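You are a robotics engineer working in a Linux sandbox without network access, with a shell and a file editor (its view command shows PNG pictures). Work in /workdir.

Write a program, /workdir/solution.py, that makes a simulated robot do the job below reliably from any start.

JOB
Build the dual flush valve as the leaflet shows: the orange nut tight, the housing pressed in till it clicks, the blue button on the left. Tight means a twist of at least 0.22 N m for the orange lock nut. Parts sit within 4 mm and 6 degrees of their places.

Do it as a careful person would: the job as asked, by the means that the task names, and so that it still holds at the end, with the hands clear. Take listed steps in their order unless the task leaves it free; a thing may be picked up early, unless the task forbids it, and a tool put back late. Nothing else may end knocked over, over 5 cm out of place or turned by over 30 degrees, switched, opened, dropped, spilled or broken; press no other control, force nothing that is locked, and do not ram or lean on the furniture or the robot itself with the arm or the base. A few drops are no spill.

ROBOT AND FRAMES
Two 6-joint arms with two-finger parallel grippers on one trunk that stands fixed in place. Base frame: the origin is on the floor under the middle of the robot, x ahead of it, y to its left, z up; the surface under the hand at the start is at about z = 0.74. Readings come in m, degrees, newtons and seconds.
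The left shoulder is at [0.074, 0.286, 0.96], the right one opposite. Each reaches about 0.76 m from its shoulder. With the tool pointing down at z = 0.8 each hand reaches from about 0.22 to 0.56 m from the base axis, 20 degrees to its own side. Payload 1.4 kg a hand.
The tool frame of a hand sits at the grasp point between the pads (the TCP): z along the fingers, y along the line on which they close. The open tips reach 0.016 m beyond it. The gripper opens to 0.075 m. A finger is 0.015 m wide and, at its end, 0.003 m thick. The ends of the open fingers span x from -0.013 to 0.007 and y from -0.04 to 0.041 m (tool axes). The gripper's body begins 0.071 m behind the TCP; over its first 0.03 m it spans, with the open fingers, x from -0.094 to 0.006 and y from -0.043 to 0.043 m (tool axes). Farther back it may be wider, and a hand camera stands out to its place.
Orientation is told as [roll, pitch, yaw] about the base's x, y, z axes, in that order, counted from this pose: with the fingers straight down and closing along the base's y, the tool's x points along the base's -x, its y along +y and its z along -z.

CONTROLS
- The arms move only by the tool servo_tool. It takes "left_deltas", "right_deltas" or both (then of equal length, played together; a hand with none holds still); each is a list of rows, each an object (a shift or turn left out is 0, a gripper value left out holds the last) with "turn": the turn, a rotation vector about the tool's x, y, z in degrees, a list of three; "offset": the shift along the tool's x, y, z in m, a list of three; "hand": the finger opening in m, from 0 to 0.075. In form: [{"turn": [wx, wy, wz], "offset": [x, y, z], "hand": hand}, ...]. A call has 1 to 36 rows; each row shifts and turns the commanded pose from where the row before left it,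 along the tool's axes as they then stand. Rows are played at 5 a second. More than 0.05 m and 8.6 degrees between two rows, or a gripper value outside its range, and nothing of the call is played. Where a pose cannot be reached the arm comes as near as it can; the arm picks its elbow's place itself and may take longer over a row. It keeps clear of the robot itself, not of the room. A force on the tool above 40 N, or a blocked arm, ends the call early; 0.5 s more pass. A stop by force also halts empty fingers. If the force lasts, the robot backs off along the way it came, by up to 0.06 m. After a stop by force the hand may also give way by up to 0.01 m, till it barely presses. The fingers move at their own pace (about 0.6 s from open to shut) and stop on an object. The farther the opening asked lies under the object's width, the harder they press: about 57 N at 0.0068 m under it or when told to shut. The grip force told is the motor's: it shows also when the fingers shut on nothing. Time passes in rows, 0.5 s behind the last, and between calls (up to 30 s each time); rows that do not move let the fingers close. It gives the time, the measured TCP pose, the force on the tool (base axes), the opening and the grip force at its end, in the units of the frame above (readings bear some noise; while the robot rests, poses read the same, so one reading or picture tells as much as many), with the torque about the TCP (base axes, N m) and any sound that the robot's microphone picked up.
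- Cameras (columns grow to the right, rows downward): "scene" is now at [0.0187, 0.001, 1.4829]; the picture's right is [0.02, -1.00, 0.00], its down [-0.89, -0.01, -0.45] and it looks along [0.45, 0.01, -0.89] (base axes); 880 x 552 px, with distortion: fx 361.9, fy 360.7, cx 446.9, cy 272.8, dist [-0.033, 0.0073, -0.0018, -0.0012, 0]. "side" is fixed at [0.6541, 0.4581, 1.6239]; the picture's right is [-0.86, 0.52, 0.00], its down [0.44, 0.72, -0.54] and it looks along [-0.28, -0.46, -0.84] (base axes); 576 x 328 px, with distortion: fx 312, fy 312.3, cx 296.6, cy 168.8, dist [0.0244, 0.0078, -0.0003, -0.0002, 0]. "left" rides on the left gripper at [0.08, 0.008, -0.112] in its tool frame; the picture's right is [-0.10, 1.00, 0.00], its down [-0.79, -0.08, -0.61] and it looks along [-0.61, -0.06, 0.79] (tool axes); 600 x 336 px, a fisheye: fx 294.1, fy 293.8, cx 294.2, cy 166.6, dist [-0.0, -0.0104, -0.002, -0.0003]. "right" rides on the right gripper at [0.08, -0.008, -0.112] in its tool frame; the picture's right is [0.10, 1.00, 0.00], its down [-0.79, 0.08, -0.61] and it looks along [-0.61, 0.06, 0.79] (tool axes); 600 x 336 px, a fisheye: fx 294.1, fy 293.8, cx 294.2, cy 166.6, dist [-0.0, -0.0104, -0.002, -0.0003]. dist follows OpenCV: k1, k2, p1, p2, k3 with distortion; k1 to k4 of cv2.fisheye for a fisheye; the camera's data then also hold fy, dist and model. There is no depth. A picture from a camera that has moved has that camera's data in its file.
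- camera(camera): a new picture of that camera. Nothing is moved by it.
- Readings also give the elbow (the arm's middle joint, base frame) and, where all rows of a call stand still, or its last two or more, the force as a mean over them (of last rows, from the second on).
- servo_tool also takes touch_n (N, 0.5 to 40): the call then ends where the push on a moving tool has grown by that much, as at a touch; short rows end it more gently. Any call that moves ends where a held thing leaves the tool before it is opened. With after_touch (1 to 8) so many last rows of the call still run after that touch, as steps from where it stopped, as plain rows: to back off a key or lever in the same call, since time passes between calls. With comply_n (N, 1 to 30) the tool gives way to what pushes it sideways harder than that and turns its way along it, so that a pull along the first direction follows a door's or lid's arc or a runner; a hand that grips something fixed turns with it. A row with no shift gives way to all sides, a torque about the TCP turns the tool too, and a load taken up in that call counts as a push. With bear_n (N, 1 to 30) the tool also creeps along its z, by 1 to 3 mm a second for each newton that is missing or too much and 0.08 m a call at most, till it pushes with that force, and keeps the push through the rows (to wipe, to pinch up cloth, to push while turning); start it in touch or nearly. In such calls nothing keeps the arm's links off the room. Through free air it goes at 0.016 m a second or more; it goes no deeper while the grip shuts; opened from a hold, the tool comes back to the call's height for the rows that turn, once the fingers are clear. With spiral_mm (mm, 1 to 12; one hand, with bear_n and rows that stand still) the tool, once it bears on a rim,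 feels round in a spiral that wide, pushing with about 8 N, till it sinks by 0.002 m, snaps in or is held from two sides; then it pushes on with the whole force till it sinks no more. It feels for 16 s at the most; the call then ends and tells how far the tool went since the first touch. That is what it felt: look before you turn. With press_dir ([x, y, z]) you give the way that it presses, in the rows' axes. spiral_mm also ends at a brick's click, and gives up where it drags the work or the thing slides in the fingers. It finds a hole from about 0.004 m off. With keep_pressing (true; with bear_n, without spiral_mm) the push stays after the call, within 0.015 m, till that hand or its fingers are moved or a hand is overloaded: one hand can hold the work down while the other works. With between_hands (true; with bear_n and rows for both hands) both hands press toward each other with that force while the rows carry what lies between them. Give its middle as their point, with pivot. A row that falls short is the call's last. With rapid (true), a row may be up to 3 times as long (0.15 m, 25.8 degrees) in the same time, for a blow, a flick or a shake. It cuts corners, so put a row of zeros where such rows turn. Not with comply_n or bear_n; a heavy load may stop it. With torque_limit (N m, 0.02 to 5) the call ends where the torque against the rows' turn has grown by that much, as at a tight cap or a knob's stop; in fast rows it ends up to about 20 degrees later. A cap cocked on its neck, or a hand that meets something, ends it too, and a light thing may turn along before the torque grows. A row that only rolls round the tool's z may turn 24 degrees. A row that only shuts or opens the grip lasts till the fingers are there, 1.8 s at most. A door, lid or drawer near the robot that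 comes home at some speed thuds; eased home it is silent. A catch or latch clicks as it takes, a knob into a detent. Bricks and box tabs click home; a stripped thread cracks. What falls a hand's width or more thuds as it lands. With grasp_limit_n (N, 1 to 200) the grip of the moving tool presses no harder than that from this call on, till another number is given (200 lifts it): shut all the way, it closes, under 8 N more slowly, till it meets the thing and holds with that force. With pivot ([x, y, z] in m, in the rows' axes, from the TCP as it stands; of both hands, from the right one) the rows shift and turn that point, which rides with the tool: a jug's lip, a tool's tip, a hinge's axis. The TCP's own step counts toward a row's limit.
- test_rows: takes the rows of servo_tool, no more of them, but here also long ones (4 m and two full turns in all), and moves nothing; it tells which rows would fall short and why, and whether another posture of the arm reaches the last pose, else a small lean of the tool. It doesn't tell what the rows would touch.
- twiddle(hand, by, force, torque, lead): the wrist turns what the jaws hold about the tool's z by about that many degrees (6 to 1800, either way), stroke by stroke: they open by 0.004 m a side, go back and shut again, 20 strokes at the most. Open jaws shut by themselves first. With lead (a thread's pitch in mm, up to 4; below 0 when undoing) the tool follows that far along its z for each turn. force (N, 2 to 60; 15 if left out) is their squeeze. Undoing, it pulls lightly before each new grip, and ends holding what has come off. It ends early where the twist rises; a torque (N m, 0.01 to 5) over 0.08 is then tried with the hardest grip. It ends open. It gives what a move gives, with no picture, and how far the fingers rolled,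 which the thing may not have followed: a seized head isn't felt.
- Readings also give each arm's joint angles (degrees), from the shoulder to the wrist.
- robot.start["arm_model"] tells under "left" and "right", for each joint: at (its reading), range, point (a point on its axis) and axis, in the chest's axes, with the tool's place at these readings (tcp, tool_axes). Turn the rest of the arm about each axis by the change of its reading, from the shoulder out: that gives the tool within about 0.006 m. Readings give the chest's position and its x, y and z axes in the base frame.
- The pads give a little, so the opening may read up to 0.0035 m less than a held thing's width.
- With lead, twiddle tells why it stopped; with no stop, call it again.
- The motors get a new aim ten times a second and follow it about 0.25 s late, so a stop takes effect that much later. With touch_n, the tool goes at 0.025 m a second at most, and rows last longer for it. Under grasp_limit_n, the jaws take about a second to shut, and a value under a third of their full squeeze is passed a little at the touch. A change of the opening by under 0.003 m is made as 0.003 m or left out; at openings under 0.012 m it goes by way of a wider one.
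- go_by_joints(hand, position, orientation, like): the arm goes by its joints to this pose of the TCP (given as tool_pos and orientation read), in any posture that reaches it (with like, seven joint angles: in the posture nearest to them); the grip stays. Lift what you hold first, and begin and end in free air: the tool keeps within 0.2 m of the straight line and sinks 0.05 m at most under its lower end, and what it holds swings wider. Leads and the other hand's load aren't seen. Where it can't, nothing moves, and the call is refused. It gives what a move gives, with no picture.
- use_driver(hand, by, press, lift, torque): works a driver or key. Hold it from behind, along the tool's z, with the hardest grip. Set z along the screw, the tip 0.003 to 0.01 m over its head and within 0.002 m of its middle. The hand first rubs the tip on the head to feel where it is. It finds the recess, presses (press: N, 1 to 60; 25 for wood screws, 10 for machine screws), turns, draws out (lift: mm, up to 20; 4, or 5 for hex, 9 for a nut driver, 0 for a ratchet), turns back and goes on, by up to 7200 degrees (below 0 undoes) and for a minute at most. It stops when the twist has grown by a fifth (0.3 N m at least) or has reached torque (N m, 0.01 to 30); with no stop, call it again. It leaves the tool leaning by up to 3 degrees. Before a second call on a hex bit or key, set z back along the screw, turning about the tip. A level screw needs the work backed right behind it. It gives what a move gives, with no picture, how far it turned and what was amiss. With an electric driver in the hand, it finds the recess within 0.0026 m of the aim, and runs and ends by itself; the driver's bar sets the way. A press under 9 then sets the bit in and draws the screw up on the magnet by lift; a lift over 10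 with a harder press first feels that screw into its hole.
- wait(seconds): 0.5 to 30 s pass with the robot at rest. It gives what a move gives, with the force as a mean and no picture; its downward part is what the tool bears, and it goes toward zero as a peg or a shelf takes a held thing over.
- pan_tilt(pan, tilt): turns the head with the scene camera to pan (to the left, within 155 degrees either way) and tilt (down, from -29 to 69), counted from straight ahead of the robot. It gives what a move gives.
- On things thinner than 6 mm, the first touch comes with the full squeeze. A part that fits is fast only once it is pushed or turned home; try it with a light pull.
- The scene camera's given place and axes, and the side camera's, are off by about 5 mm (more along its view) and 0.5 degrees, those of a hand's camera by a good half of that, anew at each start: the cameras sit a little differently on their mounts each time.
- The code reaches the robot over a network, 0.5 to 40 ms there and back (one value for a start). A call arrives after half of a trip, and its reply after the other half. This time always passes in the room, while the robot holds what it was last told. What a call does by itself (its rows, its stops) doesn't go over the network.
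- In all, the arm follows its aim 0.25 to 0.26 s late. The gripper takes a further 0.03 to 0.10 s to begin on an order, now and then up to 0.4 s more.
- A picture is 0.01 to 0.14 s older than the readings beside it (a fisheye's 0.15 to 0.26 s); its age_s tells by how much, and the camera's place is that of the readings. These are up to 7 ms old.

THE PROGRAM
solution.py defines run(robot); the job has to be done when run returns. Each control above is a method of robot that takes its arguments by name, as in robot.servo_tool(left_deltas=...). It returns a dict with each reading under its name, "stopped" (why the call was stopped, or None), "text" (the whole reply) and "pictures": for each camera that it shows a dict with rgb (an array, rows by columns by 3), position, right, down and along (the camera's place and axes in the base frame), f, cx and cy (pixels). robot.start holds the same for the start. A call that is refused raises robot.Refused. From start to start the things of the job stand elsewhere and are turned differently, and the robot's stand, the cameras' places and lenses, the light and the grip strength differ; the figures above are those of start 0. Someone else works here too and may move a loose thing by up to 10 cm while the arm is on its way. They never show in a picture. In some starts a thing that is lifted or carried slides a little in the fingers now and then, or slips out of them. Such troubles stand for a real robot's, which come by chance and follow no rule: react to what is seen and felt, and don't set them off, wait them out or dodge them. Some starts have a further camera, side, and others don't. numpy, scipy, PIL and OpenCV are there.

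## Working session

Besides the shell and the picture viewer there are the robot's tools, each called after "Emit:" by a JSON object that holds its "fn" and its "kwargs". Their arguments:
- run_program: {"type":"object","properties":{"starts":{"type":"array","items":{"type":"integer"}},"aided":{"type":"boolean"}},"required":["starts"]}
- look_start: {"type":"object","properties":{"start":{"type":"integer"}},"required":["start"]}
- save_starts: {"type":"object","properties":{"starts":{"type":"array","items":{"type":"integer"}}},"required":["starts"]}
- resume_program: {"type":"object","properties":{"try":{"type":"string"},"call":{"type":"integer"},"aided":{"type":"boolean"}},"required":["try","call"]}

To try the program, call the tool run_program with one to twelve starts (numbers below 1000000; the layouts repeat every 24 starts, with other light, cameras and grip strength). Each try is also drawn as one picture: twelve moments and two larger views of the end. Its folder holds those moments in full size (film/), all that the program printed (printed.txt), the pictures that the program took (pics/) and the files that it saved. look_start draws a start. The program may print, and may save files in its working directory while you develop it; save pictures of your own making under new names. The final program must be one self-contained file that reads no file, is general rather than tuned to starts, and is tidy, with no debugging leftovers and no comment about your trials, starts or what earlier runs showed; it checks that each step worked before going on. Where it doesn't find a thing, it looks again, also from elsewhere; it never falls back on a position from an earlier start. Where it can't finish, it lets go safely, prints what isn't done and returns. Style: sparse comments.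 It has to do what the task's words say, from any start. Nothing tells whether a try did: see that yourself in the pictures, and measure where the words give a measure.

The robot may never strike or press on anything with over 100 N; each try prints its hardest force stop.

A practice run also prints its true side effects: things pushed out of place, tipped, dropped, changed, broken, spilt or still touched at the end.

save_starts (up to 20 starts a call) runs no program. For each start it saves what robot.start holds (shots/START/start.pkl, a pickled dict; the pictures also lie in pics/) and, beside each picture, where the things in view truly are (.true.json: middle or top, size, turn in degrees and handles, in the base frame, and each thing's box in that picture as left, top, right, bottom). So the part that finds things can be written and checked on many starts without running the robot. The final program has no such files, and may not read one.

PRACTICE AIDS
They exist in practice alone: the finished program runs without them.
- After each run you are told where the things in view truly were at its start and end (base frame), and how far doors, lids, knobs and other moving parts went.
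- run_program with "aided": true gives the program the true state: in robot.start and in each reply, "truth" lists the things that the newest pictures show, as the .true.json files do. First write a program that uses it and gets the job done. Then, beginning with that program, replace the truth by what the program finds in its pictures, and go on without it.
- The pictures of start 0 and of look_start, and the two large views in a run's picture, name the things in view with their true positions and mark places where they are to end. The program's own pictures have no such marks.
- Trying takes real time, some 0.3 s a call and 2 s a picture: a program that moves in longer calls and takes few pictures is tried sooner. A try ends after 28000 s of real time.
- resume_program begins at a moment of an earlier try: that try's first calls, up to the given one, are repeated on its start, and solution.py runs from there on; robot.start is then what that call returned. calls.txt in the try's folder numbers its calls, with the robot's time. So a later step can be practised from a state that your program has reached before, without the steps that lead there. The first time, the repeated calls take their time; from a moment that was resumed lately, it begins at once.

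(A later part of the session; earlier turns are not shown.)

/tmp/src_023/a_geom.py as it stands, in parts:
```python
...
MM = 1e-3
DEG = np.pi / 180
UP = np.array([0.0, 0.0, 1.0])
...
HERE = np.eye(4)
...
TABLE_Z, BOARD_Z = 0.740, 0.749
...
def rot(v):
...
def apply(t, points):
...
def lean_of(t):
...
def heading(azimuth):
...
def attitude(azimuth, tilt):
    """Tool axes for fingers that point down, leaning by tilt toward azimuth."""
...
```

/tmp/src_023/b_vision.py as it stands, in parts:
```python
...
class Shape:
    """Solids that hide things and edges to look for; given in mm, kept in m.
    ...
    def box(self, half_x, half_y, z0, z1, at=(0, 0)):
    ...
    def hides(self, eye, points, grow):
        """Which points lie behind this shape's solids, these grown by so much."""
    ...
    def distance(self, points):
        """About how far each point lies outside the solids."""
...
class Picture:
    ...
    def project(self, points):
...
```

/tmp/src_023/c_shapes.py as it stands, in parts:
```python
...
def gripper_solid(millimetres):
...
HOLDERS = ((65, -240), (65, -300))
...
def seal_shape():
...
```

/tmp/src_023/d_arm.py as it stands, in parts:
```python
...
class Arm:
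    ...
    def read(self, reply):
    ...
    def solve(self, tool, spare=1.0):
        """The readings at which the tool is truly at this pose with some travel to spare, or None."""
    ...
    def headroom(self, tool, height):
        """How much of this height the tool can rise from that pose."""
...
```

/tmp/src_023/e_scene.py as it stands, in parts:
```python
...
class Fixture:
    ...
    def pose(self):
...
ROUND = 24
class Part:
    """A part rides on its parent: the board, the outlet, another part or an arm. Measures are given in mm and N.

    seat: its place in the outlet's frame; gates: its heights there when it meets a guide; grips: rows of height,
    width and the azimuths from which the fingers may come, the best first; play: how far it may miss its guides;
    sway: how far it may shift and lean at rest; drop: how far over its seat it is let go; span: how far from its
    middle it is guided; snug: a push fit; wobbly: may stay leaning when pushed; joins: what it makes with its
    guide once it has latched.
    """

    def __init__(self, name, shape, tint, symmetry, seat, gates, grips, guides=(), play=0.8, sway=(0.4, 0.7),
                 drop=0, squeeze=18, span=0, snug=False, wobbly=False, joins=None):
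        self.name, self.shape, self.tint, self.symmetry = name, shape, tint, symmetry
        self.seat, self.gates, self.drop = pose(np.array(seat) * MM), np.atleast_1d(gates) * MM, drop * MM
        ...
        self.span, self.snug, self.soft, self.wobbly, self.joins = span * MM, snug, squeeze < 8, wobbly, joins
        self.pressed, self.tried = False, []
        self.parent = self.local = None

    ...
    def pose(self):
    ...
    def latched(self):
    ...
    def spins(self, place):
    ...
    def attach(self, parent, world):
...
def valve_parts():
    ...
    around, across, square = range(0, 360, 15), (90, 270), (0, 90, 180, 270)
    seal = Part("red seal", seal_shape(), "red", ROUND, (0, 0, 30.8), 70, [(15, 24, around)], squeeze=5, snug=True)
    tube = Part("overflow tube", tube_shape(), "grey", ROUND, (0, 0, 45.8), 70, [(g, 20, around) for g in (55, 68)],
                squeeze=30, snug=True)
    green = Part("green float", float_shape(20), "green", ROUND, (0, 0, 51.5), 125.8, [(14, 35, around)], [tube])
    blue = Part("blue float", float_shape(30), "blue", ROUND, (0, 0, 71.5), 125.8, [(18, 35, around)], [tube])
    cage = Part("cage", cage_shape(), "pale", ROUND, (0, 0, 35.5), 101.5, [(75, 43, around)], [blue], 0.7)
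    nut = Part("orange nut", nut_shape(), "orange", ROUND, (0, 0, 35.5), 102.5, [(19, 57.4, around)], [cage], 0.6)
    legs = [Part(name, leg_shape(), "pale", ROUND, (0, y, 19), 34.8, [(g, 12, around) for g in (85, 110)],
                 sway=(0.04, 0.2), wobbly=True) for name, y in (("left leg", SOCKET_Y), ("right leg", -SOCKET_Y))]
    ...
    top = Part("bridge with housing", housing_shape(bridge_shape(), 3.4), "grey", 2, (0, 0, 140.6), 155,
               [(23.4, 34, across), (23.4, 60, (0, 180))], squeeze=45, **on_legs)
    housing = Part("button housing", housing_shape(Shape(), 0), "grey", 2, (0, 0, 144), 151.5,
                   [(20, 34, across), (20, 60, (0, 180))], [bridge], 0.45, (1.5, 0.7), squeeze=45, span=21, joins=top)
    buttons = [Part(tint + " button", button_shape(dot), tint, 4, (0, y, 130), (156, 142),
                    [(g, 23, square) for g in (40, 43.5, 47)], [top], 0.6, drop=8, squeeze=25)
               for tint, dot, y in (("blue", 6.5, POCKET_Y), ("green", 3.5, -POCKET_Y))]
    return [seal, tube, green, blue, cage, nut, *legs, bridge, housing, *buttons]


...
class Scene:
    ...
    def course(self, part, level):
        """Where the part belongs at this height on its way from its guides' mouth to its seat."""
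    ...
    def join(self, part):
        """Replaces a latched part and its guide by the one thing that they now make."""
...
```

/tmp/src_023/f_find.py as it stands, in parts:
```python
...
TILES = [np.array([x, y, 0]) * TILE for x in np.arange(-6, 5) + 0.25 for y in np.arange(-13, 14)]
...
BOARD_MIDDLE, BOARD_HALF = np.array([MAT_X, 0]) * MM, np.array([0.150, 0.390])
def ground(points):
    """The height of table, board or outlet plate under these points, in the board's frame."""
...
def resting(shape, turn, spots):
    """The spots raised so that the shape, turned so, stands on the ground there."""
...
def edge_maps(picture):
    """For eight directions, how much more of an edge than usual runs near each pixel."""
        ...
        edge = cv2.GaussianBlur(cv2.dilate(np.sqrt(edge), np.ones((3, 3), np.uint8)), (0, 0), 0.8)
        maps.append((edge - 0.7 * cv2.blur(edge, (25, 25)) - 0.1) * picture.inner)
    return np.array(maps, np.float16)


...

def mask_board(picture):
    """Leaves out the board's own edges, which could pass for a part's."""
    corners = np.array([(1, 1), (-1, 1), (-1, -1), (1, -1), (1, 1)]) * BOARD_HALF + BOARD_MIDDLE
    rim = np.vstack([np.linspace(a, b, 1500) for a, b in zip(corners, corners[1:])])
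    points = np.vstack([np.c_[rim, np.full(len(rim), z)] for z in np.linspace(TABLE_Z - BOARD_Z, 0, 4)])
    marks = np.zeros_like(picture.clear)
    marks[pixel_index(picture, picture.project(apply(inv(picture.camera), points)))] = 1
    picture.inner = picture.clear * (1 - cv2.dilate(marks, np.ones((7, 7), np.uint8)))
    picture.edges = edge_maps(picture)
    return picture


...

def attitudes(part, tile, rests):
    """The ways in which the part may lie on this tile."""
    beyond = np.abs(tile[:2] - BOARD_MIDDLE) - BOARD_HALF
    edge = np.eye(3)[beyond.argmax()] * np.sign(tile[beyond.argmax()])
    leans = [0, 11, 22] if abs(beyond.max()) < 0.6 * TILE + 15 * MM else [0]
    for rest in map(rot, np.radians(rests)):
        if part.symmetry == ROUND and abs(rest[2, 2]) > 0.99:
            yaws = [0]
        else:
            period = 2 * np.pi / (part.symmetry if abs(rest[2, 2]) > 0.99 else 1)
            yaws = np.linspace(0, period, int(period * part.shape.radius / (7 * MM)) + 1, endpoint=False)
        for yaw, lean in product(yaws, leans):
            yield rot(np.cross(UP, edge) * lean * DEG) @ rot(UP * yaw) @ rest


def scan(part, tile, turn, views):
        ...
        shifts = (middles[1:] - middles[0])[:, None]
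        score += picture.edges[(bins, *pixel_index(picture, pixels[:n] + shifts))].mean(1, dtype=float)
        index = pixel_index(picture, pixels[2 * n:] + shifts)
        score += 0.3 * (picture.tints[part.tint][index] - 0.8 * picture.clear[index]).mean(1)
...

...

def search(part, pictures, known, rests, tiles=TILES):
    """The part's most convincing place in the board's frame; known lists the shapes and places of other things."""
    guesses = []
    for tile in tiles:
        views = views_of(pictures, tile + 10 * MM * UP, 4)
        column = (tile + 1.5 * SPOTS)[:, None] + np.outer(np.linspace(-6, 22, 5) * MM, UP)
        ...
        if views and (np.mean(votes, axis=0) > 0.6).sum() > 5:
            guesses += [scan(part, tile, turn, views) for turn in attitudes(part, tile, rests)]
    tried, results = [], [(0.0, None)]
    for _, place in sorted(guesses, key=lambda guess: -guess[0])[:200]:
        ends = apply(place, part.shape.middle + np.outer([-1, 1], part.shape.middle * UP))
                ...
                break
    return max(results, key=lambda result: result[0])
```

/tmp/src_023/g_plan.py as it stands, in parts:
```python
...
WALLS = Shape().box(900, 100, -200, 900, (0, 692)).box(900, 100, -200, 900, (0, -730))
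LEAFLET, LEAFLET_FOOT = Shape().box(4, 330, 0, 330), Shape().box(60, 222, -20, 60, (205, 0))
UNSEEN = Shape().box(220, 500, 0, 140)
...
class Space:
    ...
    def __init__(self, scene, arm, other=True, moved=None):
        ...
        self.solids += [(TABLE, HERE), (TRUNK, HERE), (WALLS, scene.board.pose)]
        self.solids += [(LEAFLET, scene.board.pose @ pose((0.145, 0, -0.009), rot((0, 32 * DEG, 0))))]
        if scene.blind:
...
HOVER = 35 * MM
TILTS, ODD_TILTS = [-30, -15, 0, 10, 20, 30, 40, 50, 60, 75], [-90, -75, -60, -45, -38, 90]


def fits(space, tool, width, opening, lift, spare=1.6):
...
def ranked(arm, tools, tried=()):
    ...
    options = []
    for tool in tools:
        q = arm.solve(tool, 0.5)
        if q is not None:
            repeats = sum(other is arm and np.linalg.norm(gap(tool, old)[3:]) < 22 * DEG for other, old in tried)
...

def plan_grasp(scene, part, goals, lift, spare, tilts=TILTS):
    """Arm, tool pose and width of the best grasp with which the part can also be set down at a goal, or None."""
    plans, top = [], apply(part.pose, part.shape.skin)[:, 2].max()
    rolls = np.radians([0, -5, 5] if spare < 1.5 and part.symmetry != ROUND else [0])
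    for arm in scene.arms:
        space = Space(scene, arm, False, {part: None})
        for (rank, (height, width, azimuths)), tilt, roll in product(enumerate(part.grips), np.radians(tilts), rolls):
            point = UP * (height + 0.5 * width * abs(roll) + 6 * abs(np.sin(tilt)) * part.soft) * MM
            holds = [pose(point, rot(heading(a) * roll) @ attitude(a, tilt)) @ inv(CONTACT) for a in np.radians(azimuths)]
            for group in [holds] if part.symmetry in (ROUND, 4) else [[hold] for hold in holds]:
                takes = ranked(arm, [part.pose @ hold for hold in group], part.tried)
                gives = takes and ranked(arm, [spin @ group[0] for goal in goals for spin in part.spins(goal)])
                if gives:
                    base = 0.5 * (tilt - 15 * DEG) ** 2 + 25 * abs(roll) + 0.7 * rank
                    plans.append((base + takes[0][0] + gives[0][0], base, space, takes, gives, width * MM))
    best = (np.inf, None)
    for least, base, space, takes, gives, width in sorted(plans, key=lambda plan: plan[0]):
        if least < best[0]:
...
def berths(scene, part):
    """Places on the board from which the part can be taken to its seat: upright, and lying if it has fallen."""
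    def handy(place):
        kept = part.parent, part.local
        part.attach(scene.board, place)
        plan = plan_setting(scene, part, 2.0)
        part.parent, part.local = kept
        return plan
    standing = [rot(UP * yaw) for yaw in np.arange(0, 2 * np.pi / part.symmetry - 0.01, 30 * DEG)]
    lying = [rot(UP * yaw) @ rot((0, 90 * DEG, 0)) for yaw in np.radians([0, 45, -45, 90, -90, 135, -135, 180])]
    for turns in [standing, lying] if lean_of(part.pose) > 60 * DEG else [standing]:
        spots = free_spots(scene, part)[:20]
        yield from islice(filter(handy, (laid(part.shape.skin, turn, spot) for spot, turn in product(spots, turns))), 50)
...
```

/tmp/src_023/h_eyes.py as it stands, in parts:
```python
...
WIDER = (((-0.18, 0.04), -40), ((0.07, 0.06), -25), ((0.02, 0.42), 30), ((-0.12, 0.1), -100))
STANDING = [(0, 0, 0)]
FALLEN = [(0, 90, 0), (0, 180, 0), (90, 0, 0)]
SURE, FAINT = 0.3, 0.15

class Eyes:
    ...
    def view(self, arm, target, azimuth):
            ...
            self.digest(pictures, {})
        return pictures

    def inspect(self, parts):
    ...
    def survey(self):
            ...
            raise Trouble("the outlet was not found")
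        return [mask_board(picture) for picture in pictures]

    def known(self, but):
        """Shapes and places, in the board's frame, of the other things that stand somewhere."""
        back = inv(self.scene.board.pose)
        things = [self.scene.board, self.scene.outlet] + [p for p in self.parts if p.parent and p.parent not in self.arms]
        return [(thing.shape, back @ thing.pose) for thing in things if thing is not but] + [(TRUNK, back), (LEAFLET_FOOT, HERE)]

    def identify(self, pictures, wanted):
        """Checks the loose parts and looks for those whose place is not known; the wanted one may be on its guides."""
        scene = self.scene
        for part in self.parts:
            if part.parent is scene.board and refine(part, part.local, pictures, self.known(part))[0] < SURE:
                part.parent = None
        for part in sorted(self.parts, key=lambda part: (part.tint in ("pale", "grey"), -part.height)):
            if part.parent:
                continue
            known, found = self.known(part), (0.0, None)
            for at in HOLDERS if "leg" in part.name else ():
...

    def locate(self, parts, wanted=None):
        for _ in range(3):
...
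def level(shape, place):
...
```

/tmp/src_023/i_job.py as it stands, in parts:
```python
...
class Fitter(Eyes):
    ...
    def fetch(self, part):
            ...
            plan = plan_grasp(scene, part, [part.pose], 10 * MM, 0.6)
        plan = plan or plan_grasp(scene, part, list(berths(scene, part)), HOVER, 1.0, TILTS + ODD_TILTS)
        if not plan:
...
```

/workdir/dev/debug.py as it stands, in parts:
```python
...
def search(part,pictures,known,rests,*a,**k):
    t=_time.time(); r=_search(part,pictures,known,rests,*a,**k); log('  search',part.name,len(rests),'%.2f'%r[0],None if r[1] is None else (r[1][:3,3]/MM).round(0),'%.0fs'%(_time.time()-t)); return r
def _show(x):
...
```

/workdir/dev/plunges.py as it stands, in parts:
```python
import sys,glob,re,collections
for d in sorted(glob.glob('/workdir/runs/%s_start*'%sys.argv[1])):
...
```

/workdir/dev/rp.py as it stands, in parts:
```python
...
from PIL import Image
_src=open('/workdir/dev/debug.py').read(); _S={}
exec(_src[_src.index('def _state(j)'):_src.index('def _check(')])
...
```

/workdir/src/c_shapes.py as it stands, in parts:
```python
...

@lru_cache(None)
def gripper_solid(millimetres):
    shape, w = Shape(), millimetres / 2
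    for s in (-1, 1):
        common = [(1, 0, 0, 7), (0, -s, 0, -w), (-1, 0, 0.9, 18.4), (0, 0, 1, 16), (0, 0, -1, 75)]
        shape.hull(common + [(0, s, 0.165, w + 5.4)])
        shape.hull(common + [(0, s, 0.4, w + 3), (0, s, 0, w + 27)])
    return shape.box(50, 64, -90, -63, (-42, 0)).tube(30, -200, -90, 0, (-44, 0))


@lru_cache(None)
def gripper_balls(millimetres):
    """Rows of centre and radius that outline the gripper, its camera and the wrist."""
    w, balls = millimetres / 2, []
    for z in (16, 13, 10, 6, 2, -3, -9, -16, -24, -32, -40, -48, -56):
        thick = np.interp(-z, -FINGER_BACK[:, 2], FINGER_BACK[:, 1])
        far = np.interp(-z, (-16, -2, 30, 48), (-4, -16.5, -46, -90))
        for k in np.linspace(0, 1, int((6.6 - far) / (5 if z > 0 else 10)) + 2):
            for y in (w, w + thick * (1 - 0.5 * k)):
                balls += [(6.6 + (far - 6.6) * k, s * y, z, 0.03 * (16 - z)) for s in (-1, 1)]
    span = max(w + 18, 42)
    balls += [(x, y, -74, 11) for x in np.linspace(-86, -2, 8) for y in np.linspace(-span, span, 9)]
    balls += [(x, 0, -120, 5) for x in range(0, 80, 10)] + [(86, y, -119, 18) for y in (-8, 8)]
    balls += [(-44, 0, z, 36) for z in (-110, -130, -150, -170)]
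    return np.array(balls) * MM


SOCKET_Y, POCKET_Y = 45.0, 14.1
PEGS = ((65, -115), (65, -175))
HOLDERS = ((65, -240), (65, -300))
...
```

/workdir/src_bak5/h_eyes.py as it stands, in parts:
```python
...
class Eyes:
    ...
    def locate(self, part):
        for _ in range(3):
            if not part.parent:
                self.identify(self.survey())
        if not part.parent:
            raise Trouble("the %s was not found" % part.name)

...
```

```bash
cd /workdir; cat > /tmp/e1.py <<'EOF'
exec(open('/workdir/dev/ed.py').read())
edit('src/e_scene.py',
'''    width and the azimuths from which the fingers may come, the best first; play: how far it may miss its guides;
    sway: how far it may shift and lean at rest; drop: how far over its seat it is let go; span: how far from its
    middle it is guided; snug: a push fit; wobbly: may stay leaning when pushed; joins: what it makes with its
    guide once it has latched.
    """

    def __init__(self, name, shape, tint, symmetry, seat, gates, grips, guides=(), play=0.8, sway=(0.4, 0.7),
                 drop=0, squeeze=18, span=0, snug=False, wobbly=False, joins=None):
''','''    width and the azimuths from which the fingers may come, the best first; low: such a row for turning it over;
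    lies: the degrees by which it may have fallen over; play: how far it may miss its guides; sway: how far it may
    shift and lean at rest; drop: how far over its seat it is let go; span: how far from its middle it is guided;
    snug: a push fit; wobbly: may stay leaning when pushed; joins: what it makes with its guide once it has latched.
    """

    def __init__(self, name, shape, tint, symmetry, seat, gates, grips, guides=(), play=0.8, sway=(0.4, 0.7),
                 low=None, lies=(90,), drop=0, squeeze=18, span=0, snug=False, wobbly=False, joins=None):
''',
'''        self.pressed, self.tried = False, []
''','''        self.low, self.rests = low, [rot((0, angle * DEG, 0)) for angle in lies] + [rot((np.pi / 2, 0, 0))] * (symmetry == 2)
        self.tippy = np.hypot(*shape.skin[shape.skin[:, 2] < 2 * MM, :2].T).max() < 0.1 * self.height
        self.pressed, self.fell, self.tried, self.barren = False, False, [], []
''',
'''    seal = Part("red seal", seal_shape(), "red", ROUND, (0, 0, 30.8), 70, [(15, 24, around)], squeeze=5, snug=True)
''','''    seal = Part("red seal", seal_shape(), "red", ROUND, (0, 0, 30.8), 70, [(15, 24, around)],
                low=(2, 35.6, around), lies=(118.5, 180), squeeze=5, snug=True)
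''',
'''                squeeze=30, snug=True)
''','''                low=(25, 20, around), lies=(93, 180), squeeze=40, snug=True)
''',
'''[(75, 43, around)], [blue], 0.7)
''','''[(75, 43, around)], [blue], 0.7,
                low=(22, 43, around), lies=(92, 180))
''',
'''[(19, 57.4, around)], [cage], 0.6)
''','''[(19, 57.4, around)], [cage], 0.6,
               low=(4, 57.4, around), lies=(90, 180))
''',
'''               [(23.4, 34, across), (23.4, 60, (0, 180))], squeeze=45, **on_legs)
''','''               [(23.4, 34, across), (23.4, 60, (0, 180))], low=(10, 34, across), lies=(90, 180), squeeze=45, **on_legs)
''',
'''[bridge], 0.45, (1.5, 0.7), squeeze=45, span=21, joins=top)
''','''[bridge], 0.45, (1.5, 0.7),
                   low=(11, 60, (0, 180)), lies=(90, 45, 180), squeeze=45, span=21, joins=top)
''',
'''                    [(g, 23, square) for g in (40, 43.5, 47)], [top], 0.6, drop=8, squeeze=25)
''','''                    [(g, 23, square) for g in (43, 46)], [top], 0.6, low=(35, 23, square), lies=(90, 180), drop=8, squeeze=25)
''')
edit('src/g_plan.py',
'''TILTS, ODD_TILTS = [-30, -15, 0, 10, 20, 30, 40, 50, 60, 75], [-90, -75, -60, -45, -38, 90]
''','''TILTS = [-30, -15, 0, 10, 20, 30, 40, 50, 60, 75]
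ODD_TILTS = [-38, *range(-45, -180, -15), *range(90, 181, 15)]
''',
'''    for tool in tools:
        q = arm.solve(tool, 0.5)
''','''    for tool in tools:
        q = arm.solve(tool, 0.5) if tool[2, 2] < 0.1 else None
''',
'''def plan_grasp(scene, part, goals, lift, spare, tilts=TILTS):
    """Arm, tool pose and width of the best grasp with which the part can also be set down at a goal, or None."""
    plans, top = [], apply(part.pose, part.shape.skin)[:, 2].max()
    rolls = np.radians([0, -5, 5] if spare < 1.5 and part.symmetry != ROUND else [0])
    for arm in scene.arms:
        space = Space(scene, arm, False, {part: None})
        for (rank, (height, width, azimuths)), tilt, roll in product(enumerate(part.grips), np.radians(tilts), rolls):
            point = UP * (height + 0.5 * width * abs(roll) + 6 * abs(np.sin(tilt)) * part.soft) * MM
            holds = [pose(point, rot(heading(a) * roll) @ attitude(a, tilt)) @ inv(CONTACT) for a in np.radians(azimuths)]
            for group in [holds] if part.symmetry in (ROUND, 4) else [[hold] for hold in holds]:
                takes = ranked(arm, [part.pose @ hold for hold in group], part.tried)
                gives = takes and ranked(arm, [spin @ group[0] for goal in goals for spin in part.spins(goal)])
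                if gives:
                    base = 0.5 * (tilt - 15 * DEG) ** 2 + 25 * abs(roll) + 0.7 * rank
                    plans.append((base + takes[0][0] + gives[0][0], base, space, takes, gives, width * MM))
    best = (np.inf, None)
''','''@lru_cache(None)
def holds_on(part, loose, odd):
    """Cost, width and tool poses in the part's frame, for each way to hold it that its symmetry repeats."""
    ways, rows = [], part.grips + [part.low] * bool(odd and part.low)
    rolls = np.radians([0, -5, 5] if loose and part.symmetry != ROUND else [0])
    for (rank, (height, width, azimuths)), tilt, roll in product(enumerate(rows), np.radians(TILTS + ODD_TILTS * odd), rolls):
        height += 0.5 * width * abs(roll) + 6 * abs(np.sin(tilt)) * (part.soft and not rank)
        for back in (0, 4) if loose and abs(np.sin(tilt)) > 0.6 else (0,):
            holds = [pose((UP * height - heading(a) * np.sign(tilt) * back) * MM, rot(heading(a) * roll) @ attitude(a, tilt))
                     @ inv(CONTACT) for a in np.radians(azimuths)]
            cost = 0.5 * (tilt - 15 * DEG) ** 2 + 25 * abs(roll) + 0.7 * rank + 0.5 * back
            ways += [(cost, width * MM, group) for group in ([holds] if part.symmetry > 2 else [[hold] for hold in holds])
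                     if gripper_solid(round(width) + 4).distance(apply(inv(group[0]), part.shape.skin)).min() > 0]
    return ways


def plan_grasp(scene, part, goals, lift, spare, odd=False):
    """Arm, tool pose and width of the best grasp with which the part can also be set down at a goal, or None."""
    plans, top = [], apply(part.pose, part.shape.skin)[:, 2].max()
    goals = [spin for goal in goals for spin in part.spins(goal)]
    for arm in scene.arms:
        space = Space(scene, arm, False, {part: None})
        for base, width, holds in holds_on(part, spare < 1.5, odd):
            takes = ranked(arm, part.pose @ np.array(holds), part.tried)
            gives = takes and goals and ranked(arm, np.array(goals) @ holds[0])
            if gives:
                plans.append((base + takes[0][0] + gives[0][0], base, space, takes, gives, width))
    best = (np.inf, None)
''',
'''    """Places on the board from which the part can be taken to its seat: upright, and lying if it has fallen."""
''','''    """Places on the board from which the part can be taken to its seat: upright, and lying if it has fallen or would."""
''',
'''        plan = plan_setting(scene, part, 2.0)
''','''        plan = plan_setting(scene, part, 2.0 if lean_of(place) < DEG else 1.3)
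''',
'''    lying = [rot(UP * yaw) @ rot((0, 90 * DEG, 0)) for yaw in np.radians([0, 45, -45, 90, -90, 135, -135, 180])]
    for turns in [standing, lying] if lean_of(part.pose) > 60 * DEG else [standing]:
''','''    lying = [rot(UP * yaw) @ part.rests[0] for yaw in np.radians([0, 45, -45, 90, -90, 135, -135, 180])]
    for turns in [lying] if part.tippy else [standing, lying] if lean_of(part.pose) > 60 * DEG else [standing]:
''')
edit('src/i_job.py','HOVER, 1.0, TILTS + ODD_TILTS)','HOVER, 1.0, True)')
EOF
python /tmp/e1.py
cat > dev/t6.py <<'EOF'
"""Planning from fallen rests: t6.py partindex.. ; prints the chain of regrasps."""
import sys
args=sys.argv[1:]; sys.argv=sys.argv[:1]
exec(open('/workdir/dev/t3.py').read().split('for s in map')[0])
rng=np.random.default_rng(1)
def d2(plan,p):
    arm,tool,w=plan; h=inv(p.pose)@tool
    return '%s w%.0f t%.0f/%.0f'%(arm.hand[0],w/MM,np.arccos(-tool[2,2])/DEG,np.arccos(-h[2,2])/DEG)
for idx in map(int,args):
  job=Job(r); sc=job.scene; sc.blind=False; p=sc.parts[idx]; allp=list(sc.parts)
  for rest in p.rests+[np.eye(3)]*(not p.tippy):
    if 'bridge'==p.name and lean_of(pose(r=rest))>1: continue
    for k in range(int(os.environ.get('N',4))):
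        sc.state[-6:]=[rng.uniform(.43,.51),rng.uniform(-.07,.1),0]*2
        for q in allp[:idx]: q.attach(sc.outlet,sc.outlet.pose@q.seat)
        if idx>9: allp[9].joins.attach(sc.outlet,sc.outlet.pose@allp[9].joins.seat)
        while True:
            spot=np.array([rng.uniform(-.2,.03),rng.uniform(-.33,.33),0])
            if abs(spot[0])>.13 or abs(spot[1])>.15: break
        spot[2]=ground(spot); turn=rot(UP*rng.uniform(0,7))@rest
        place=pose(resting(p.shape,turn,(spot-turn@p.shape.middle)[None])[0],turn); p.parent,p.local=sc.board,place
        out=[]; t0=time.time()
        for step in range(4):
            plan=plan_setting(sc,p) or plan_setting(sc,p,1.0)
            if plan: out.append('SET '+d2(plan,p)); break
            b=list(berths(sc,p)); plan=plan_grasp(sc,p,b,HOVER,1.0,True)
            if not plan: out.append('FAIL(%d berths)'%len(b)); break
            out.append(d2(plan,p)); arm,tool,w=plan; loc=inv(tool)@p.pose
            arm.q=arm.solve(raised(tool,arm.headroom(tool,.1)),0); arm.width=w; arm.held=p; p.parent,p.local=arm,loc
            space=Space(sc,arm,False); tool=next((t for t in (plan_hold(space,p,pl,HOVER) for pl in berths(sc,p)) if t is not None),None)
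            arm.held=None
            if tool is None: out.append('NO BERTH'); break
            p.attach(sc.board,tool@loc); out.append('->%.0f'%(lean_of(p.pose)/DEG))
        print(p.name,'%.0f'%(lean_of(place)/DEG),(apply(sc.board.pose,spot)[:2]).round(2),'yaw %.0f'%(np.arctan2(turn[1,2],turn[0,2])/DEG),' '.join(out),'%.0fs'%(time.time()-t0),flush=True)
EOF
sed -i 's/^import sys$/import sys,os/' dev/t6.py
(timeout 560 python dev/t6.py 10 6 9 > /tmp/a.txt 2>&1 &  timeout 560 python dev/t6.py 0 1 2 4 5 > /tmp/b.txt 2>&1; wait); cat /tmp/a.txt /tmp/b.txt
```

```text
blue button 90 [0.3  0.39] yaw 125 SET l w23 t15/75 0s
blue button 90 [0.27 0.24] yaw -144 l w23 t15/105 ->90 SET l w23 t30/60 19s
blue button 90 [0.33 0.03] yaw 54 r w23 t0/90 ->90 SET l w23 t30/60 18s
blue button 90 [0.32 0.13] yaw 112 l w23 t30/60 ->90 SET r w23 t15/75 15s
blue button 180 [0.31 0.41] yaw -153 FAIL(50 berths) 12s
blue button 180 [ 0.45 -0.27] yaw -148 FAIL(50 berths) 18s
blue button 180 [0.41 0.17] yaw -122 FAIL(50 berths) 15s
blue button 180 [ 0.42 -0.16] yaw -31 FAIL(50 berths) 17s
left leg 90 [0.33 0.26] yaw 77 SET l w12 t30/60 1s
left leg 90 [0.43 0.32] yaw -171 l w12 t15/75 ->90 SET r w12 t15/75 47s
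left leg 90 [0.3  0.02] yaw -37 SET r w12 t15/75 1s
left leg 90 [0.42 0.22] yaw 170 SET r w12 t33/60 1s
button housing 90 [0.43 0.21] yaw -28 SET l w60 t15/75 0s
button housing 90 [0.36 0.22] yaw 85 SET l w60 t30/60 0s
button housing 90 [ 0.49 -0.28] yaw 150 r w60 t52/38 ->0 SET r w34 t30/30 9s
button housing 90 [ 0.3  -0.02] yaw 2 r w60 t0/90 ->90 SET r w60 t30/60 11s
button housing 45 [0.28 0.09] yaw 153 SET r w60 t30/75 0s
button housing 45 [0.39 0.28] yaw -106 SET l w60 t25/20 0s
button housing 45 [ 0.42 -0.21] yaw 40 SET r w60 t15/30 0s
button housing 45 [ 0.27 -0.19] yaw -54 SET r w60 t25/20 0s
button housing 180 [0.42 0.18] yaw -69 l w60 t45/135 ->90 SET l w60 t30/60 10s
button housing 180 [ 0.34 -0.25] yaw 82 FAIL(100 berths) 10s
button housing 180 [0.48 0.16] yaw -43 FAIL(100 berths) 8s
button housing 180 [ 0.41 -0.25] yaw -164 r w60 t45/135 ->90 SET r w60 t30/60 10s
button housing 90 [0.36 0.14] yaw 28 SET l w34 t30/60 0s
button housing 90 [0.33 0.33] yaw 71 SET l w34 t50/40 0s
button housing 90 [0.28 0.23] yaw -15 SET l w34 t15/75 0s
button housing 90 [ 0.48 -0.23] yaw -54 SET r w34 t15/75 0s
button housing 0 [ 0.29 -0.01] yaw 0 SET l w34 t40/40 0s
button housing 0 [ 0.35 -0.13] yaw 0 SET l w34 t20/20 0s
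button housing 0 [ 0.46 -0.18] yaw 0 SET r w60 t30/30 0s
button housing 0 [ 0.45 -0.25] yaw 0 SET r w34 t40/40 0s
red seal 118 [0.3  0.39] yaw 125 FAIL(20 berths) 20s
red seal 118 [0.27 0.24] yaw -144 FAIL(20 berths) 21s
red seal 118 [0.33 0.03] yaw 54 FAIL(20 berths) 20s
red seal 118 [0.32 0.13] yaw 112 FAIL(20 berths) 21s
red seal 180 [0.31 0.41] yaw -153 FAIL(20 berths) 18s
red seal 180 [ 0.45 -0.27] yaw -148 FAIL(20 berths) 19s
red seal 180 [0.41 0.17] yaw -122 FAIL(20 berths) 18s
red seal 180 [ 0.42 -0.16] yaw -31 FAIL(20 berths) 19s
red seal 0 [0.33 0.26] yaw 0 SET l w24 t10/10 0s
red seal 0 [0.43 0.32] yaw 0 SET l w24 t20/20 0s
red seal 0 [0.3  0.02] yaw 0 SET r w24 t20/20 0s
red seal 0 [0.42 0.22] yaw 0 SET l w24 t30/30 0s
overflow tube 93 [0.43 0.21] yaw -28 SET l w20 t23/75 0s
overflow tube 93 [0.36 0.22] yaw 85 SET l w20 t33/60 0s
overflow tube 93 [ 0.49 -0.28] yaw 150 r w20 t48/45 ->0 SET r w20 t20/20 27s
overflow tube 93 [ 0.3  -0.02] yaw 2 SET r w20 t18/75 0s
overflow tube 180 [0.28 0.09] yaw 153 r w20 t60/120 ->93 SET r w20 t18/75 28s
overflow tube 180 [0.39 0.28] yaw -106 r w20 t60/120 ->93 SET r w20 t33/60 23s
overflow tube 180 [ 0.42 -0.21] yaw 40 l w20 t60/120 ->93 SET l w20 t18/75 23s
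overflow tube 180 [ 0.27 -0.19] yaw -54 r w20 t45/135 ->93 SET l w20 t18/75 31s
overflow tube 0 [0.42 0.18] yaw 0 SET l w20 t30/30 0s
overflow tube 0 [ 0.34 -0.25] yaw 0 SET r w20 t20/20 0s
overflow tube 0 [0.48 0.16] yaw 0 SET l w20 t20/20 0s
overflow tube 0 [ 0.41 -0.25] yaw 0 SET r w20 t30/30 0s
green float 90 [0.36 0.14] yaw 118 l w35 t45/45 ->90 SET l w35 t40/50 25s
green float 90 [0.33 0.33] yaw 161 l w35 t15/75 ->90 SET l w35 t30/60 22s
green float 90 [0.28 0.23] yaw 75 SET l w35 t40/50 0s
green float 90 [ 0.48 -0.23] yaw 36 r w35 t21/75 ->90 SET l w35 t30/60 22s
green float 0 [ 0.29 -0.01] yaw 0 SET r w35 t30/30 0s
green float 0 [ 0.35 -0.13] yaw 0 SET l w35 t20/20 0s
green float 0 [ 0.46 -0.18] yaw 0 SET r w35 t20/20 0s
green float 0 [ 0.45 -0.25] yaw 0 SET r w35 t30/30 0s
cage 92 [ 0.29 -0.17] yaw -135 r w43 t34/75 ->0 SET r w43 t20/20 23s
cage 92 [0.4 0.3] yaw -66 SET l w43 t32/60 0s
cage 92 [ 0.46 -0.19] yaw 30 r w43 t2/90 ->92 SET l w43 t32/60 18s
cage 92 [ 0.45 -0.29] yaw 75 SET r w43 t32/60 0s
cage 180 [0.32 0.33] yaw 62 l w43 t60/120 ->92 SET l w43 t32/60 14s
cage 180 [ 0.3  -0.35] yaw 70 r w43 t60/120 ->92 SET l w43 t42/50 16s
cage 180 [0.35 0.32] yaw 23 l w43 t60/120 ->92 SET l w43 t32/60 20s
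cage 180 [0.49 0.33] yaw 9 l w43 t60/120 ->92 SET r w43 t34/75 12s
cage 0 [0.26 0.06] yaw 0 SET r w43 t20/20 0s
cage 0 [0.27 0.14] yaw 0 SET r w43 t20/20 0s
cage 0 [ 0.31 -0.14] yaw 0 SET r w43 t20/20 0s
cage 0 [0.24 0.18] yaw 0 SET r w43 t20/20 0s
orange nut 90 [0.27 0.02] yaw 136 l w57 t33/75 ->90 SET l w57 t52/60 35s
orange nut 90 [0.32 0.28] yaw -110 SET l w57 t40/50 0s
orange nut 90 [ 0.35 -0.32] yaw -107 SET r w57 t40/50 0s
orange nut 90 [0.47 0.12] yaw 7 l w57 t33/75 ->90 SET l w57 t40/50 24s
orange nut 180 [ 0.32 -0.27] yaw 26 r w57 t30/150 ->90 SET l w57 t52/60 22s
```

```bash
cd /workdir; cat /tmp/b.txt | tail -7; grep -n "search\|SURVEY\|TROUBLE" runs/023_start61/log.txt | cut -c1-140 | sed -n '1,60p'; grep "right leg" runs/023_start61/log.txt | head -5 | cut -c1-170
```

```text
cage 0 [ 0.31 -0.14] yaw 0 SET r w43 t20/20 0s
cage 0 [0.24 0.18] yaw 0 SET r w43 t20/20 0s
orange nut 90 [0.27 0.02] yaw 136 l w57 t33/75 ->90 SET l w57 t52/60 35s
orange nut 90 [0.32 0.28] yaw -110 SET l w57 t40/50 0s
orange nut 90 [ 0.35 -0.32] yaw -107 SET r w57 t40/50 0s
orange nut 90 [0.47 0.12] yaw 7 l w57 t33/75 ->90 SET l w57 t40/50 24s
orange nut 180 [ 0.32 -0.27] yaw 26 r w57 t30/150 ->90 SET l w57 t52/60 22s
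7:  10   19s SURVEY
24:  36   87s   search blue button 1 0.47 [  -3. -108.    1.] 2s
25:  36   87s   search green button 1 0.42 [  60. -205.    1.] 2s
26:  36   87s   search blue float 1 0.56 [ 20. 195.  -1.] 3s
27:  36   87s   search green float 1 0.50 [-15. 376.  -0.] 2s
28:  36   87s   search orange nut 1 0.53 [ 50. 393.   0.] 1s
29:  36   87s   search red seal 1 0.52 [-100.   88.   -0.] 1s
30:  36   87s   search right leg 1 0.26 [  69. -302.   -1.] 4s
31:  36   87s   search right leg 2 0.29 [44. 60. 20.] 160s
32:  36   87s   search cage 1 0.51 [-143.  170.    1.] 3s
33:  36   87s   search overflow tube 1 0.36 [-166.  299.    1.] 5s
34:  36   87s   search button housing 1 0.29 [-182. -196.   -6.] 21s
35:  36   87s   search button housing 3 0.33 [-154.  163.   28.] 52s
36:  36   87s   search bridge 1 0.50 [ -52. -207.    1.] 8s
872: 613 1227s TROUBLE there is no way to grip it
878: 615 1263s SURVEY
899: 659 1385s   search button housing 1 0.36 [-182. -193.   -6.] 12s
1081: 788 1596s TROUBLE its guides are not in place
1212: 888 1784s TROUBLE the right arm was held up: stopped in row 9 (right hand): the held thing left the tool; the commanded pose is now th
1219: 890 1790s SURVEY
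1240: 933 1910s   search button housing 1 0.20 [18. 61.  6.] 10s
1241: 933 1910s   search button housing 3 0.32 [-32.  28.  30.] 56s
1271: 955 1989s TROUBLE the fingers missed it
1295: 974 2045s TROUBLE the fingers missed it
1313: 986 2093s TROUBLE it is not where it was
1318: 987 2096s SURVEY
1339:1029 2204s   search button housing 1 0.18 [14. 61.  7.] 13s
1340:1029 2204s   search button housing 3 0.42 [179. 215.   9.] 56s
1360:1033 2246s TROUBLE there is no way to grip it
1364:1033 2246s SURVEY
1385:1076 2367s   search button housing 1 0.16 [ 25. -44.   5.] 11s
1386:1076 2367s   search button housing 3 0.37 [172. 219.  20.] 53s
1406:1080 2408s TROUBLE there is no way to grip it
1410:1080 2408s SURVEY
1431:1123 2534s   search button housing 1 0.24 [-26.  62.  10.] 13s
1432:1123 2534s   search button housing 3 0.32 [-32.  29.  31.] 52s
1462:1146 2614s TROUBLE the fingers missed it
1484:1172 2678s TROUBLE the fingers missed it
1504:1185 2724s TROUBLE the way is out of reach
1506:1185 2724s TROUBLE the button housing could not be finished
  36   87s   search right leg 1 0.26 [  69. -302.   -1.] 4s
  36   87s   search right leg 2 0.29 [44. 60. 20.] 160s
  36   87s     right leg [ 43.6  59.4  19.7   1.1 -57.2 -88.8] true mid [  65. -240.   68.] tilt 0 yaw -90.0 err [-20.1 231.4 -50.9]
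 613 1227s INSTALL right leg 
 613 1227s FETCH right leg
```

```bash
cd /workdir; cat > /tmp/e2.py <<'EOF'
exec(open('/workdir/dev/ed.py').read())
edit('src/f_find.py',
'''        maps.append((edge - 0.7 * cv2.blur(edge, (25, 25)) - 0.1) * picture.inner)
''','''        maps.append(edge - 0.7 * cv2.blur(edge, (25, 25)) - 0.1)
''',
'''def mask_board(picture):
    """Leaves out the board's own edges, which could pass for a part's."""
    corners = np.array([(1, 1), (-1, 1), (-1, -1), (1, -1), (1, 1)]) * BOARD_HALF + BOARD_MIDDLE
    rim = np.vstack([np.linspace(a, b, 1500) for a, b in zip(corners, corners[1:])])
    points = np.vstack([np.c_[rim, np.full(len(rim), z)] for z in np.linspace(TABLE_Z - BOARD_Z, 0, 4)])
    marks = np.zeros_like(picture.clear)
    marks[pixel_index(picture, picture.project(apply(inv(picture.camera), points)))] = 1
    picture.inner = picture.clear * (1 - cv2.dilate(marks, np.ones((7, 7), np.uint8)))
    picture.edges = edge_maps(picture)
    return picture
''','''def border(middle, half, heights):
    corners = np.array([(1, 1), (-1, 1), (-1, -1), (1, -1), (1, 1)]) * half + middle
    rim = np.vstack([np.linspace(a, b, 1000) for a, b in zip(corners, corners[1:])])
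    return np.vstack([np.c_[rim, np.full(len(rim), z)] for z in heights])


def mask_known(picture, known):
    """Leaves out the edges of the board and of other known things, which could pass for a part's."""
    points = [border(BOARD_MIDDLE, BOARD_HALF, np.linspace(TABLE_Z - BOARD_Z, 0, 4))]
    for shape, place in known:
        if shape.edges:
            eye = (inv(place) @ picture.camera)[:3, 3]
            rows = shape.outline(eye)
            points.append(apply(place, rows[~shape.hides(eye, rows[:, :3], -0.25 * MM), :3]))
    marks = np.zeros_like(picture.clear)
    marks[pixel_index(picture, picture.project(apply(inv(picture.camera), np.vstack(points))))] = 1
    picture.inner = picture.clear * (1 - cv2.dilate(marks, np.ones((7, 7), np.uint8)))
    picture.edges = edge_maps(picture) if picture.edges is None else picture.edges
''',
'''def attitudes(part, tile, rests):
    """The ways in which the part may lie on this tile."""
''','''def attitudes(part, tile, rest):
    """The ways in which the part may lie so on this tile."""
''',
'''    for rest in map(rot, np.radians(rests)):
        if part.symmetry == ROUND and abs(rest[2, 2]) > 0.99:
            yaws = [0]
        else:
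            period = 2 * np.pi / (part.symmetry if abs(rest[2, 2]) > 0.99 else 1)
            yaws = np.linspace(0, period, int(period * part.shape.radius / (7 * MM)) + 1, endpoint=False)
        for yaw, lean in product(yaws, leans):
            yield rot(np.cross(UP, edge) * lean * DEG) @ rot(UP * yaw) @ rest
''','''    period = 2 * np.pi / (part.symmetry if abs(rest[2, 2]) > 0.99 else 1)
    yaws = np.linspace(0, period, int(period * part.shape.radius / (7 * MM)) + 1, endpoint=False)
    return [rot(np.cross(UP, edge) * lean * DEG) @ rot(UP * yaw) @ rest for yaw, lean in product(yaws, leans)]
''',
'''        score += picture.edges[(bins, *pixel_index(picture, pixels[:n] + shifts))].mean(1, dtype=float)
''','''        index = pixel_index(picture, pixels[:n] + shifts)
        score += (picture.edges[(bins, *index)] * picture.inner[index]).mean(1, dtype=float)
''',
'''def search(part, pictures, known, rests, tiles=TILES):
    """The part's most convincing place in the board's frame; known lists the shapes and places of other things."""
    guesses = []
    for tile in tiles:
''','''def search(part, pictures, known, rest):
    """Scores and places, in the board's frame, where the part may lie so; known lists the other things."""
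    guesses = []
    for tile in TILES:
''',
'''attitudes(part, tile, rests)]
    tried, results = [], [(0.0, None)]
''','''attitudes(part, tile, rest)]
    tried, results = [], []
''',
'''    return max(results, key=lambda result: result[0])
''','''    return results
''')
edit('src/h_eyes.py',
'''STANDING = [(0, 0, 0)]
FALLEN = [(0, 90, 0), (0, 180, 0), (90, 0, 0)]
''','',
'''        return [mask_board(picture) for picture in pictures]
''','''        return pictures
''',
'''    def known(self, but):
        """Shapes and places, in the board's frame, of the other things that stand somewhere."""
        back = inv(self.scene.board.pose)
        things = [self.scene.board, self.scene.outlet] + [p for p in self.parts if p.parent and p.parent not in self.arms]
        return [(thing.shape, back @ thing.pose) for thing in things if thing is not but] + [(TRUNK, back), (LEAFLET_FOOT, HERE)]
''','''    def known(self, but, pictures):
        """Shapes and places, in the board's frame, of the other things; masks their edges in the pictures."""
        back = inv(self.scene.board.pose)
        things = [self.scene.board, self.scene.outlet] + [p for p in self.parts if p.parent and p.parent not in self.arms]
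        known = [(thing.shape, back @ thing.pose) for thing in things if thing is not but] + [(TRUNK, back), (LEAFLET_FOOT, HERE)]
        for picture in pictures:
            mask_known(picture, known)
        return known

    def find(self, part, pictures, wanted):
        """Looks for the part where it is likeliest first; if it is wanted, also on its guides."""
        def note(results, odds=1.0, parent=self.scene.board):
            for score, place in results:
                vain = sum(np.linalg.norm(apply(place, part.shape.middle) - spot) < 20 * MM for spot in part.barren)
                finds.append((score * odds * 0.7 ** vain, parent, place))

        def sure():
            return max(find[0] for find in finds) > SURE and not part.fell

        scene, known, finds = self.scene, self.known(part, pictures), [(FAINT, None, HERE)]
        places = [pose(np.r_[at, 0] * MM) for at in HOLDERS if "leg" in part.name]
        note((refine(part, place, pictures, known) for place in places if not overlaps(part.shape, place, known)), 1.4)
        for rest in [np.eye(3)] + part.rests:
            if not sure():
                note(search(part, pictures, known, rest), 1.0 if part.fell or rest[2, 2] == 1 else 0.8)
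        if wanted and not sure() and all(guide.parent for guide in part.guides):
            places = [scene.course(part, height) for height in np.arange(part.bottom, part.entry + 5 * MM, 6 * MM)]
            note((refine(part, inv(scene.board.pose) @ place, pictures, known, False) for place in places), 1.0, scene.base(part))
        _, parent, place = max(finds, key=lambda find: find[0])
        if parent:
            part.attach(parent, scene.board.pose @ (level(part.shape, place) if parent is scene.board else place))
''',
'''        """Checks the loose parts and looks for those whose place is not known; the wanted one may be on its guides."""
        scene = self.scene
        for part in self.parts:
            if part.parent is scene.board and refine(part, part.local, pictures, self.known(part))[0] < SURE:
                part.parent = None
''','''        """Checks the loose parts and looks for those whose place is not known."""
        for part in self.parts:
            if part.parent is self.scene.board and refine(part, part.local, pictures, self.known(part, pictures))[0] < SURE:
                part.parent = None
''')
s=open('/workdir/src/h_eyes.py').read()
a=s.index("            if part.parent:\n                continue\n            known, found"); b=s.index("    def locate(")
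s=s[:a]+"            if not part.parent:\n                self.find(part, pictures, part is wanted)\n\n"+s[b:]
open('/workdir/src/h_eyes.py','w').write(s)
edit('src/g_plan.py','Shape().box(60, 222, -20, 60, (205, 0))','Shape().box(60, 300, -20, 60, (228, 0))','pose((0.145, 0, -0.009)','pose((0.158, 0, -0.009)')
edit('dev/debug.py',"""    t=_time.time(); r=_search(part,pictures,known,rests,*a,**k); log('  search',part.name,len(rests),'%.2f'%r[0],None if r[1] is None else (r[1][:3,3]/MM).round(0),'%.0fs'%(_time.time()-t)); return r""",
"""    t=_time.time(); r=_search(part,pictures,known,rests,*a,**k); log('  search',part.name,'%.0f'%(lean_of(pose(r=rests))/DEG),*['%.2f %s'%(s,(apply(p,part.shape.middle)/MM).round(0)) for s,p in sorted(r,key=lambda x:-x[0])[:2]],'%.0fs'%(_time.time()-t)); return r""")
EOF
python /tmp/e2.py
cat > dev/t7.py <<'EOF'
"""t7.py RUN k [fell]: replay the k-th survey (0-based) through identify."""
exec(open('/workdir/dev/rp.py').read())
name,k=sys.argv[1],int(sys.argv[2]); R=Run(name); L=open(R.d+'/log.txt').read().split('\n')
i0=[i for i,l in enumerate(L) if 'SURVEY' in l][k]; a=int(L[i0].split()[0]); end=int([l for l in L[i0:] if 'search' in l][0].split()[0])
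pics=[]
for n in [n for n in R.fits if a<=n<=end]: job,p=R.at(n); pics+=p
_search=search
def search(part,pictures,known,rest):
    t=time.time(); r=_search(part,pictures,known,rest)
    print('   ',part.name,'%.0f'%(lean_of(pose(r=rest))/DEG),*['%.2f %s t%.0f'%(s,(apply(p,part.shape.middle)/MM).round(0),lean_of(p)/DEG) for s,p in sorted(r,key=lambda x:-x[0])[:3]],'%.0fs'%(time.time()-t),flush=True); return r
want=[p for p in job.parts if not p.parent]
if len(sys.argv)>3:
    for p in want: p.fell=True
job.identify(pics,want[0] if k else None)
for p in want: print(p.name,p.parent and rel(job,p))
EOF
grep "button housing" runs/023_start61/log.txt | tail -2 | cut -c1-200; grep "blue button.*true" runs/023_start56/log.txt | tail -1 | cut -c1-200
(python dev/t7.py 023_start61 2 fell > /tmp/a.txt 2>&1 & python dev/t7.py 023_start61 0 > /tmp/b.txt 2>&1; python dev/t7.py 023_start56 2 fell >> /tmp/b.txt 2>&1; wait); cat /tmp/a.txt /tmp/b.txt
```

```text
1185 2724s RECOVER button housing 
1185 2724s TROUBLE the button housing could not be finished
 938 1753s        blue button 100/0.67/0.67 [124.  -21.5  -0.    0.   -0.   29.8] true mid [123. -21.  24.] tilt 0 yaw 120.0 err [ 1.  -0.5 -0.1]
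    button housing 0 0.35 [-196. -200.    5.] t40 0.19 [147. 202.  10.] t5 0.17 [140. 210.   3.] t24 14s
    button housing 90 0.37 [157. 212.   9.] t93 0.24 [164. 185.   9.] t102 0.22 [-221. -123.    9.] t94 25s
    button housing 45 0.32 [144. 212.   6.] t55 0.31 [137. 139.   3.] t54 0.25 [142. 179.   4.] t50 26s
    button housing 180 0.20 [140. 212.  10.] t170 0.15 [-208. -194.    8.] t158 0.13 [-192. -195.    1.] t168 11s
    button housing 90 0.32 [157. 225.  22.] t94 0.29 [152. 230.  22.] t88 0.24 [178.  76.  18.] t94 22s
button housing [146.4 211.   10.   57.2   1.7  -1.1]
    blue button 0 0.47 [  -3. -108.   25.] t0 0.36 [  -5. -109.   26.] t2 0.21 [ 12. 198.  24.] t3 1s
    green button 0 0.43 [  60. -205.   25.] t1 0.42 [  62. -205.   23.] t1 0.11 [-35. 371.  25.] t11 1s
    blue float 0 0.56 [ 20. 195.  14.] t1 0.23 [ 28. 195.   8.] t3 0.09 [ 27. 186.   8.] t9 1s
    green float 0 0.50 [-16. 376.  10.] t2 0.05 [  81. -202.   10.] t0 0.04 [  76. -222.    9.] t1 0s
    orange nut 0 0.52 [ 50. 395.   9.] t18 0.09 [ 72. 405.   7.] t14 0.08 [ 36. 379.  13.] t18 0s
    red seal 0 0.52 [-100.   88.    7.] t1 0.06 [ 26. 396.   4.] t22 0.03 [ 27. 387.   8.] t0 0s
    cage 0 0.50 [-143.  170.   42.] t0 0.49 [-143.  170.   41.] t0 0.22 [-134.  170.   44.] t13 2s
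    overflow tube 0 0.38 [-166.  299.   41.] t1 0.36 [-166.  299.   41.] t1 0.26 [-160.  297.   40.] t10 2s
    button housing 0 0.30 [-187. -195.    5.] t28 0.21 [144. 206.   8.] t21 0.18 [ -70. -189.    5.] t10 13s
    bridge 0 0.49 [ -52. -207.    6.] t0 0.25 [ -44. -219.    6.] t1 0.18 [ -72. -177.    8.] t16 10s
red seal [-100.4   88.     0.     0.     0.    -0. ]
overflow tube [-165.4  298.6    0.     0.     0.     7.6]
green float [-15.3 376.    0.    0.    0.   -0. ]
blue float [ 19.8 194.9   0.    0.    0.   -0. ]
cage [-143.1  170.     0.     0.     0.     7.4]
orange nut [ 50.  392.4   0.3   0.2  17.4   7.5]
left leg [  65.  -240.5    0.     0.     0.    -0. ]
right leg [  63.3 -300.3    0.     0.     0.    -0. ]
bridge [ -52.4 -207.4    0.     0.     0.    35.7]
button housing [-181.4 -195.9   -5.5  -26.6    5.4  166.4]
blue button [  -3.3 -108.1    0.     0.     0.    66.4]
green button [  59.5 -205.3    0.     0.     0.    54.3]
    blue button 0 0.10 [151.  -8.   9.] t17 0.09 [154. -17.  11.] t5 0.08 [133. -24.  18.] t27 1s
    blue button 90 0.46 [147. -11.   4.] t93 0.46 [147. -11.   4.] t95 0.24 [173.  -5.   3.] t95 1s
    blue button 180 0.05 [134. -16.  22.] t174 0.04 [140. -13.  20.] t157 0.04 [151. -28.  16.] t167 1s
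blue button [125.1 -18.4   4.8  54.3  18.2  22.5]
```

```bash
cd /workdir; cat > /tmp/v1.py <<'EOF'
exec(open('/workdir/dev/rp.py').read())
R=Run('023_start61'); pics=[]
for n in [n for n in R.fits if 890<=n<=933]: job,p=R.at(n); pics+=p
rows=[]
for spot in ((.157,.212,.009),(-.196,-.2,.005)):
    ims=[]
    for p in views_of(pics,np.array(spot),4):
        u,v=p.project(apply(inv(p.camera),np.array(spot))); im=np.pad(np.asarray(p.data['rgb']),((80,80),(80,80),(0,0)))
        ims.append(cv2.resize(im[int(v):int(v)+160,int(u):int(u)+160][::-1,::-1],None,fx=2.5,fy=2.5,interpolation=cv2.INTER_CUBIC))
    rows.append(np.hstack(ims+[ims[0]*0]*(4-len(ims))))
Image.fromarray(np.vstack(rows)).save('/tmp/v.png')
EOF
python /tmp/v1.py
```

```text
(no output)
```

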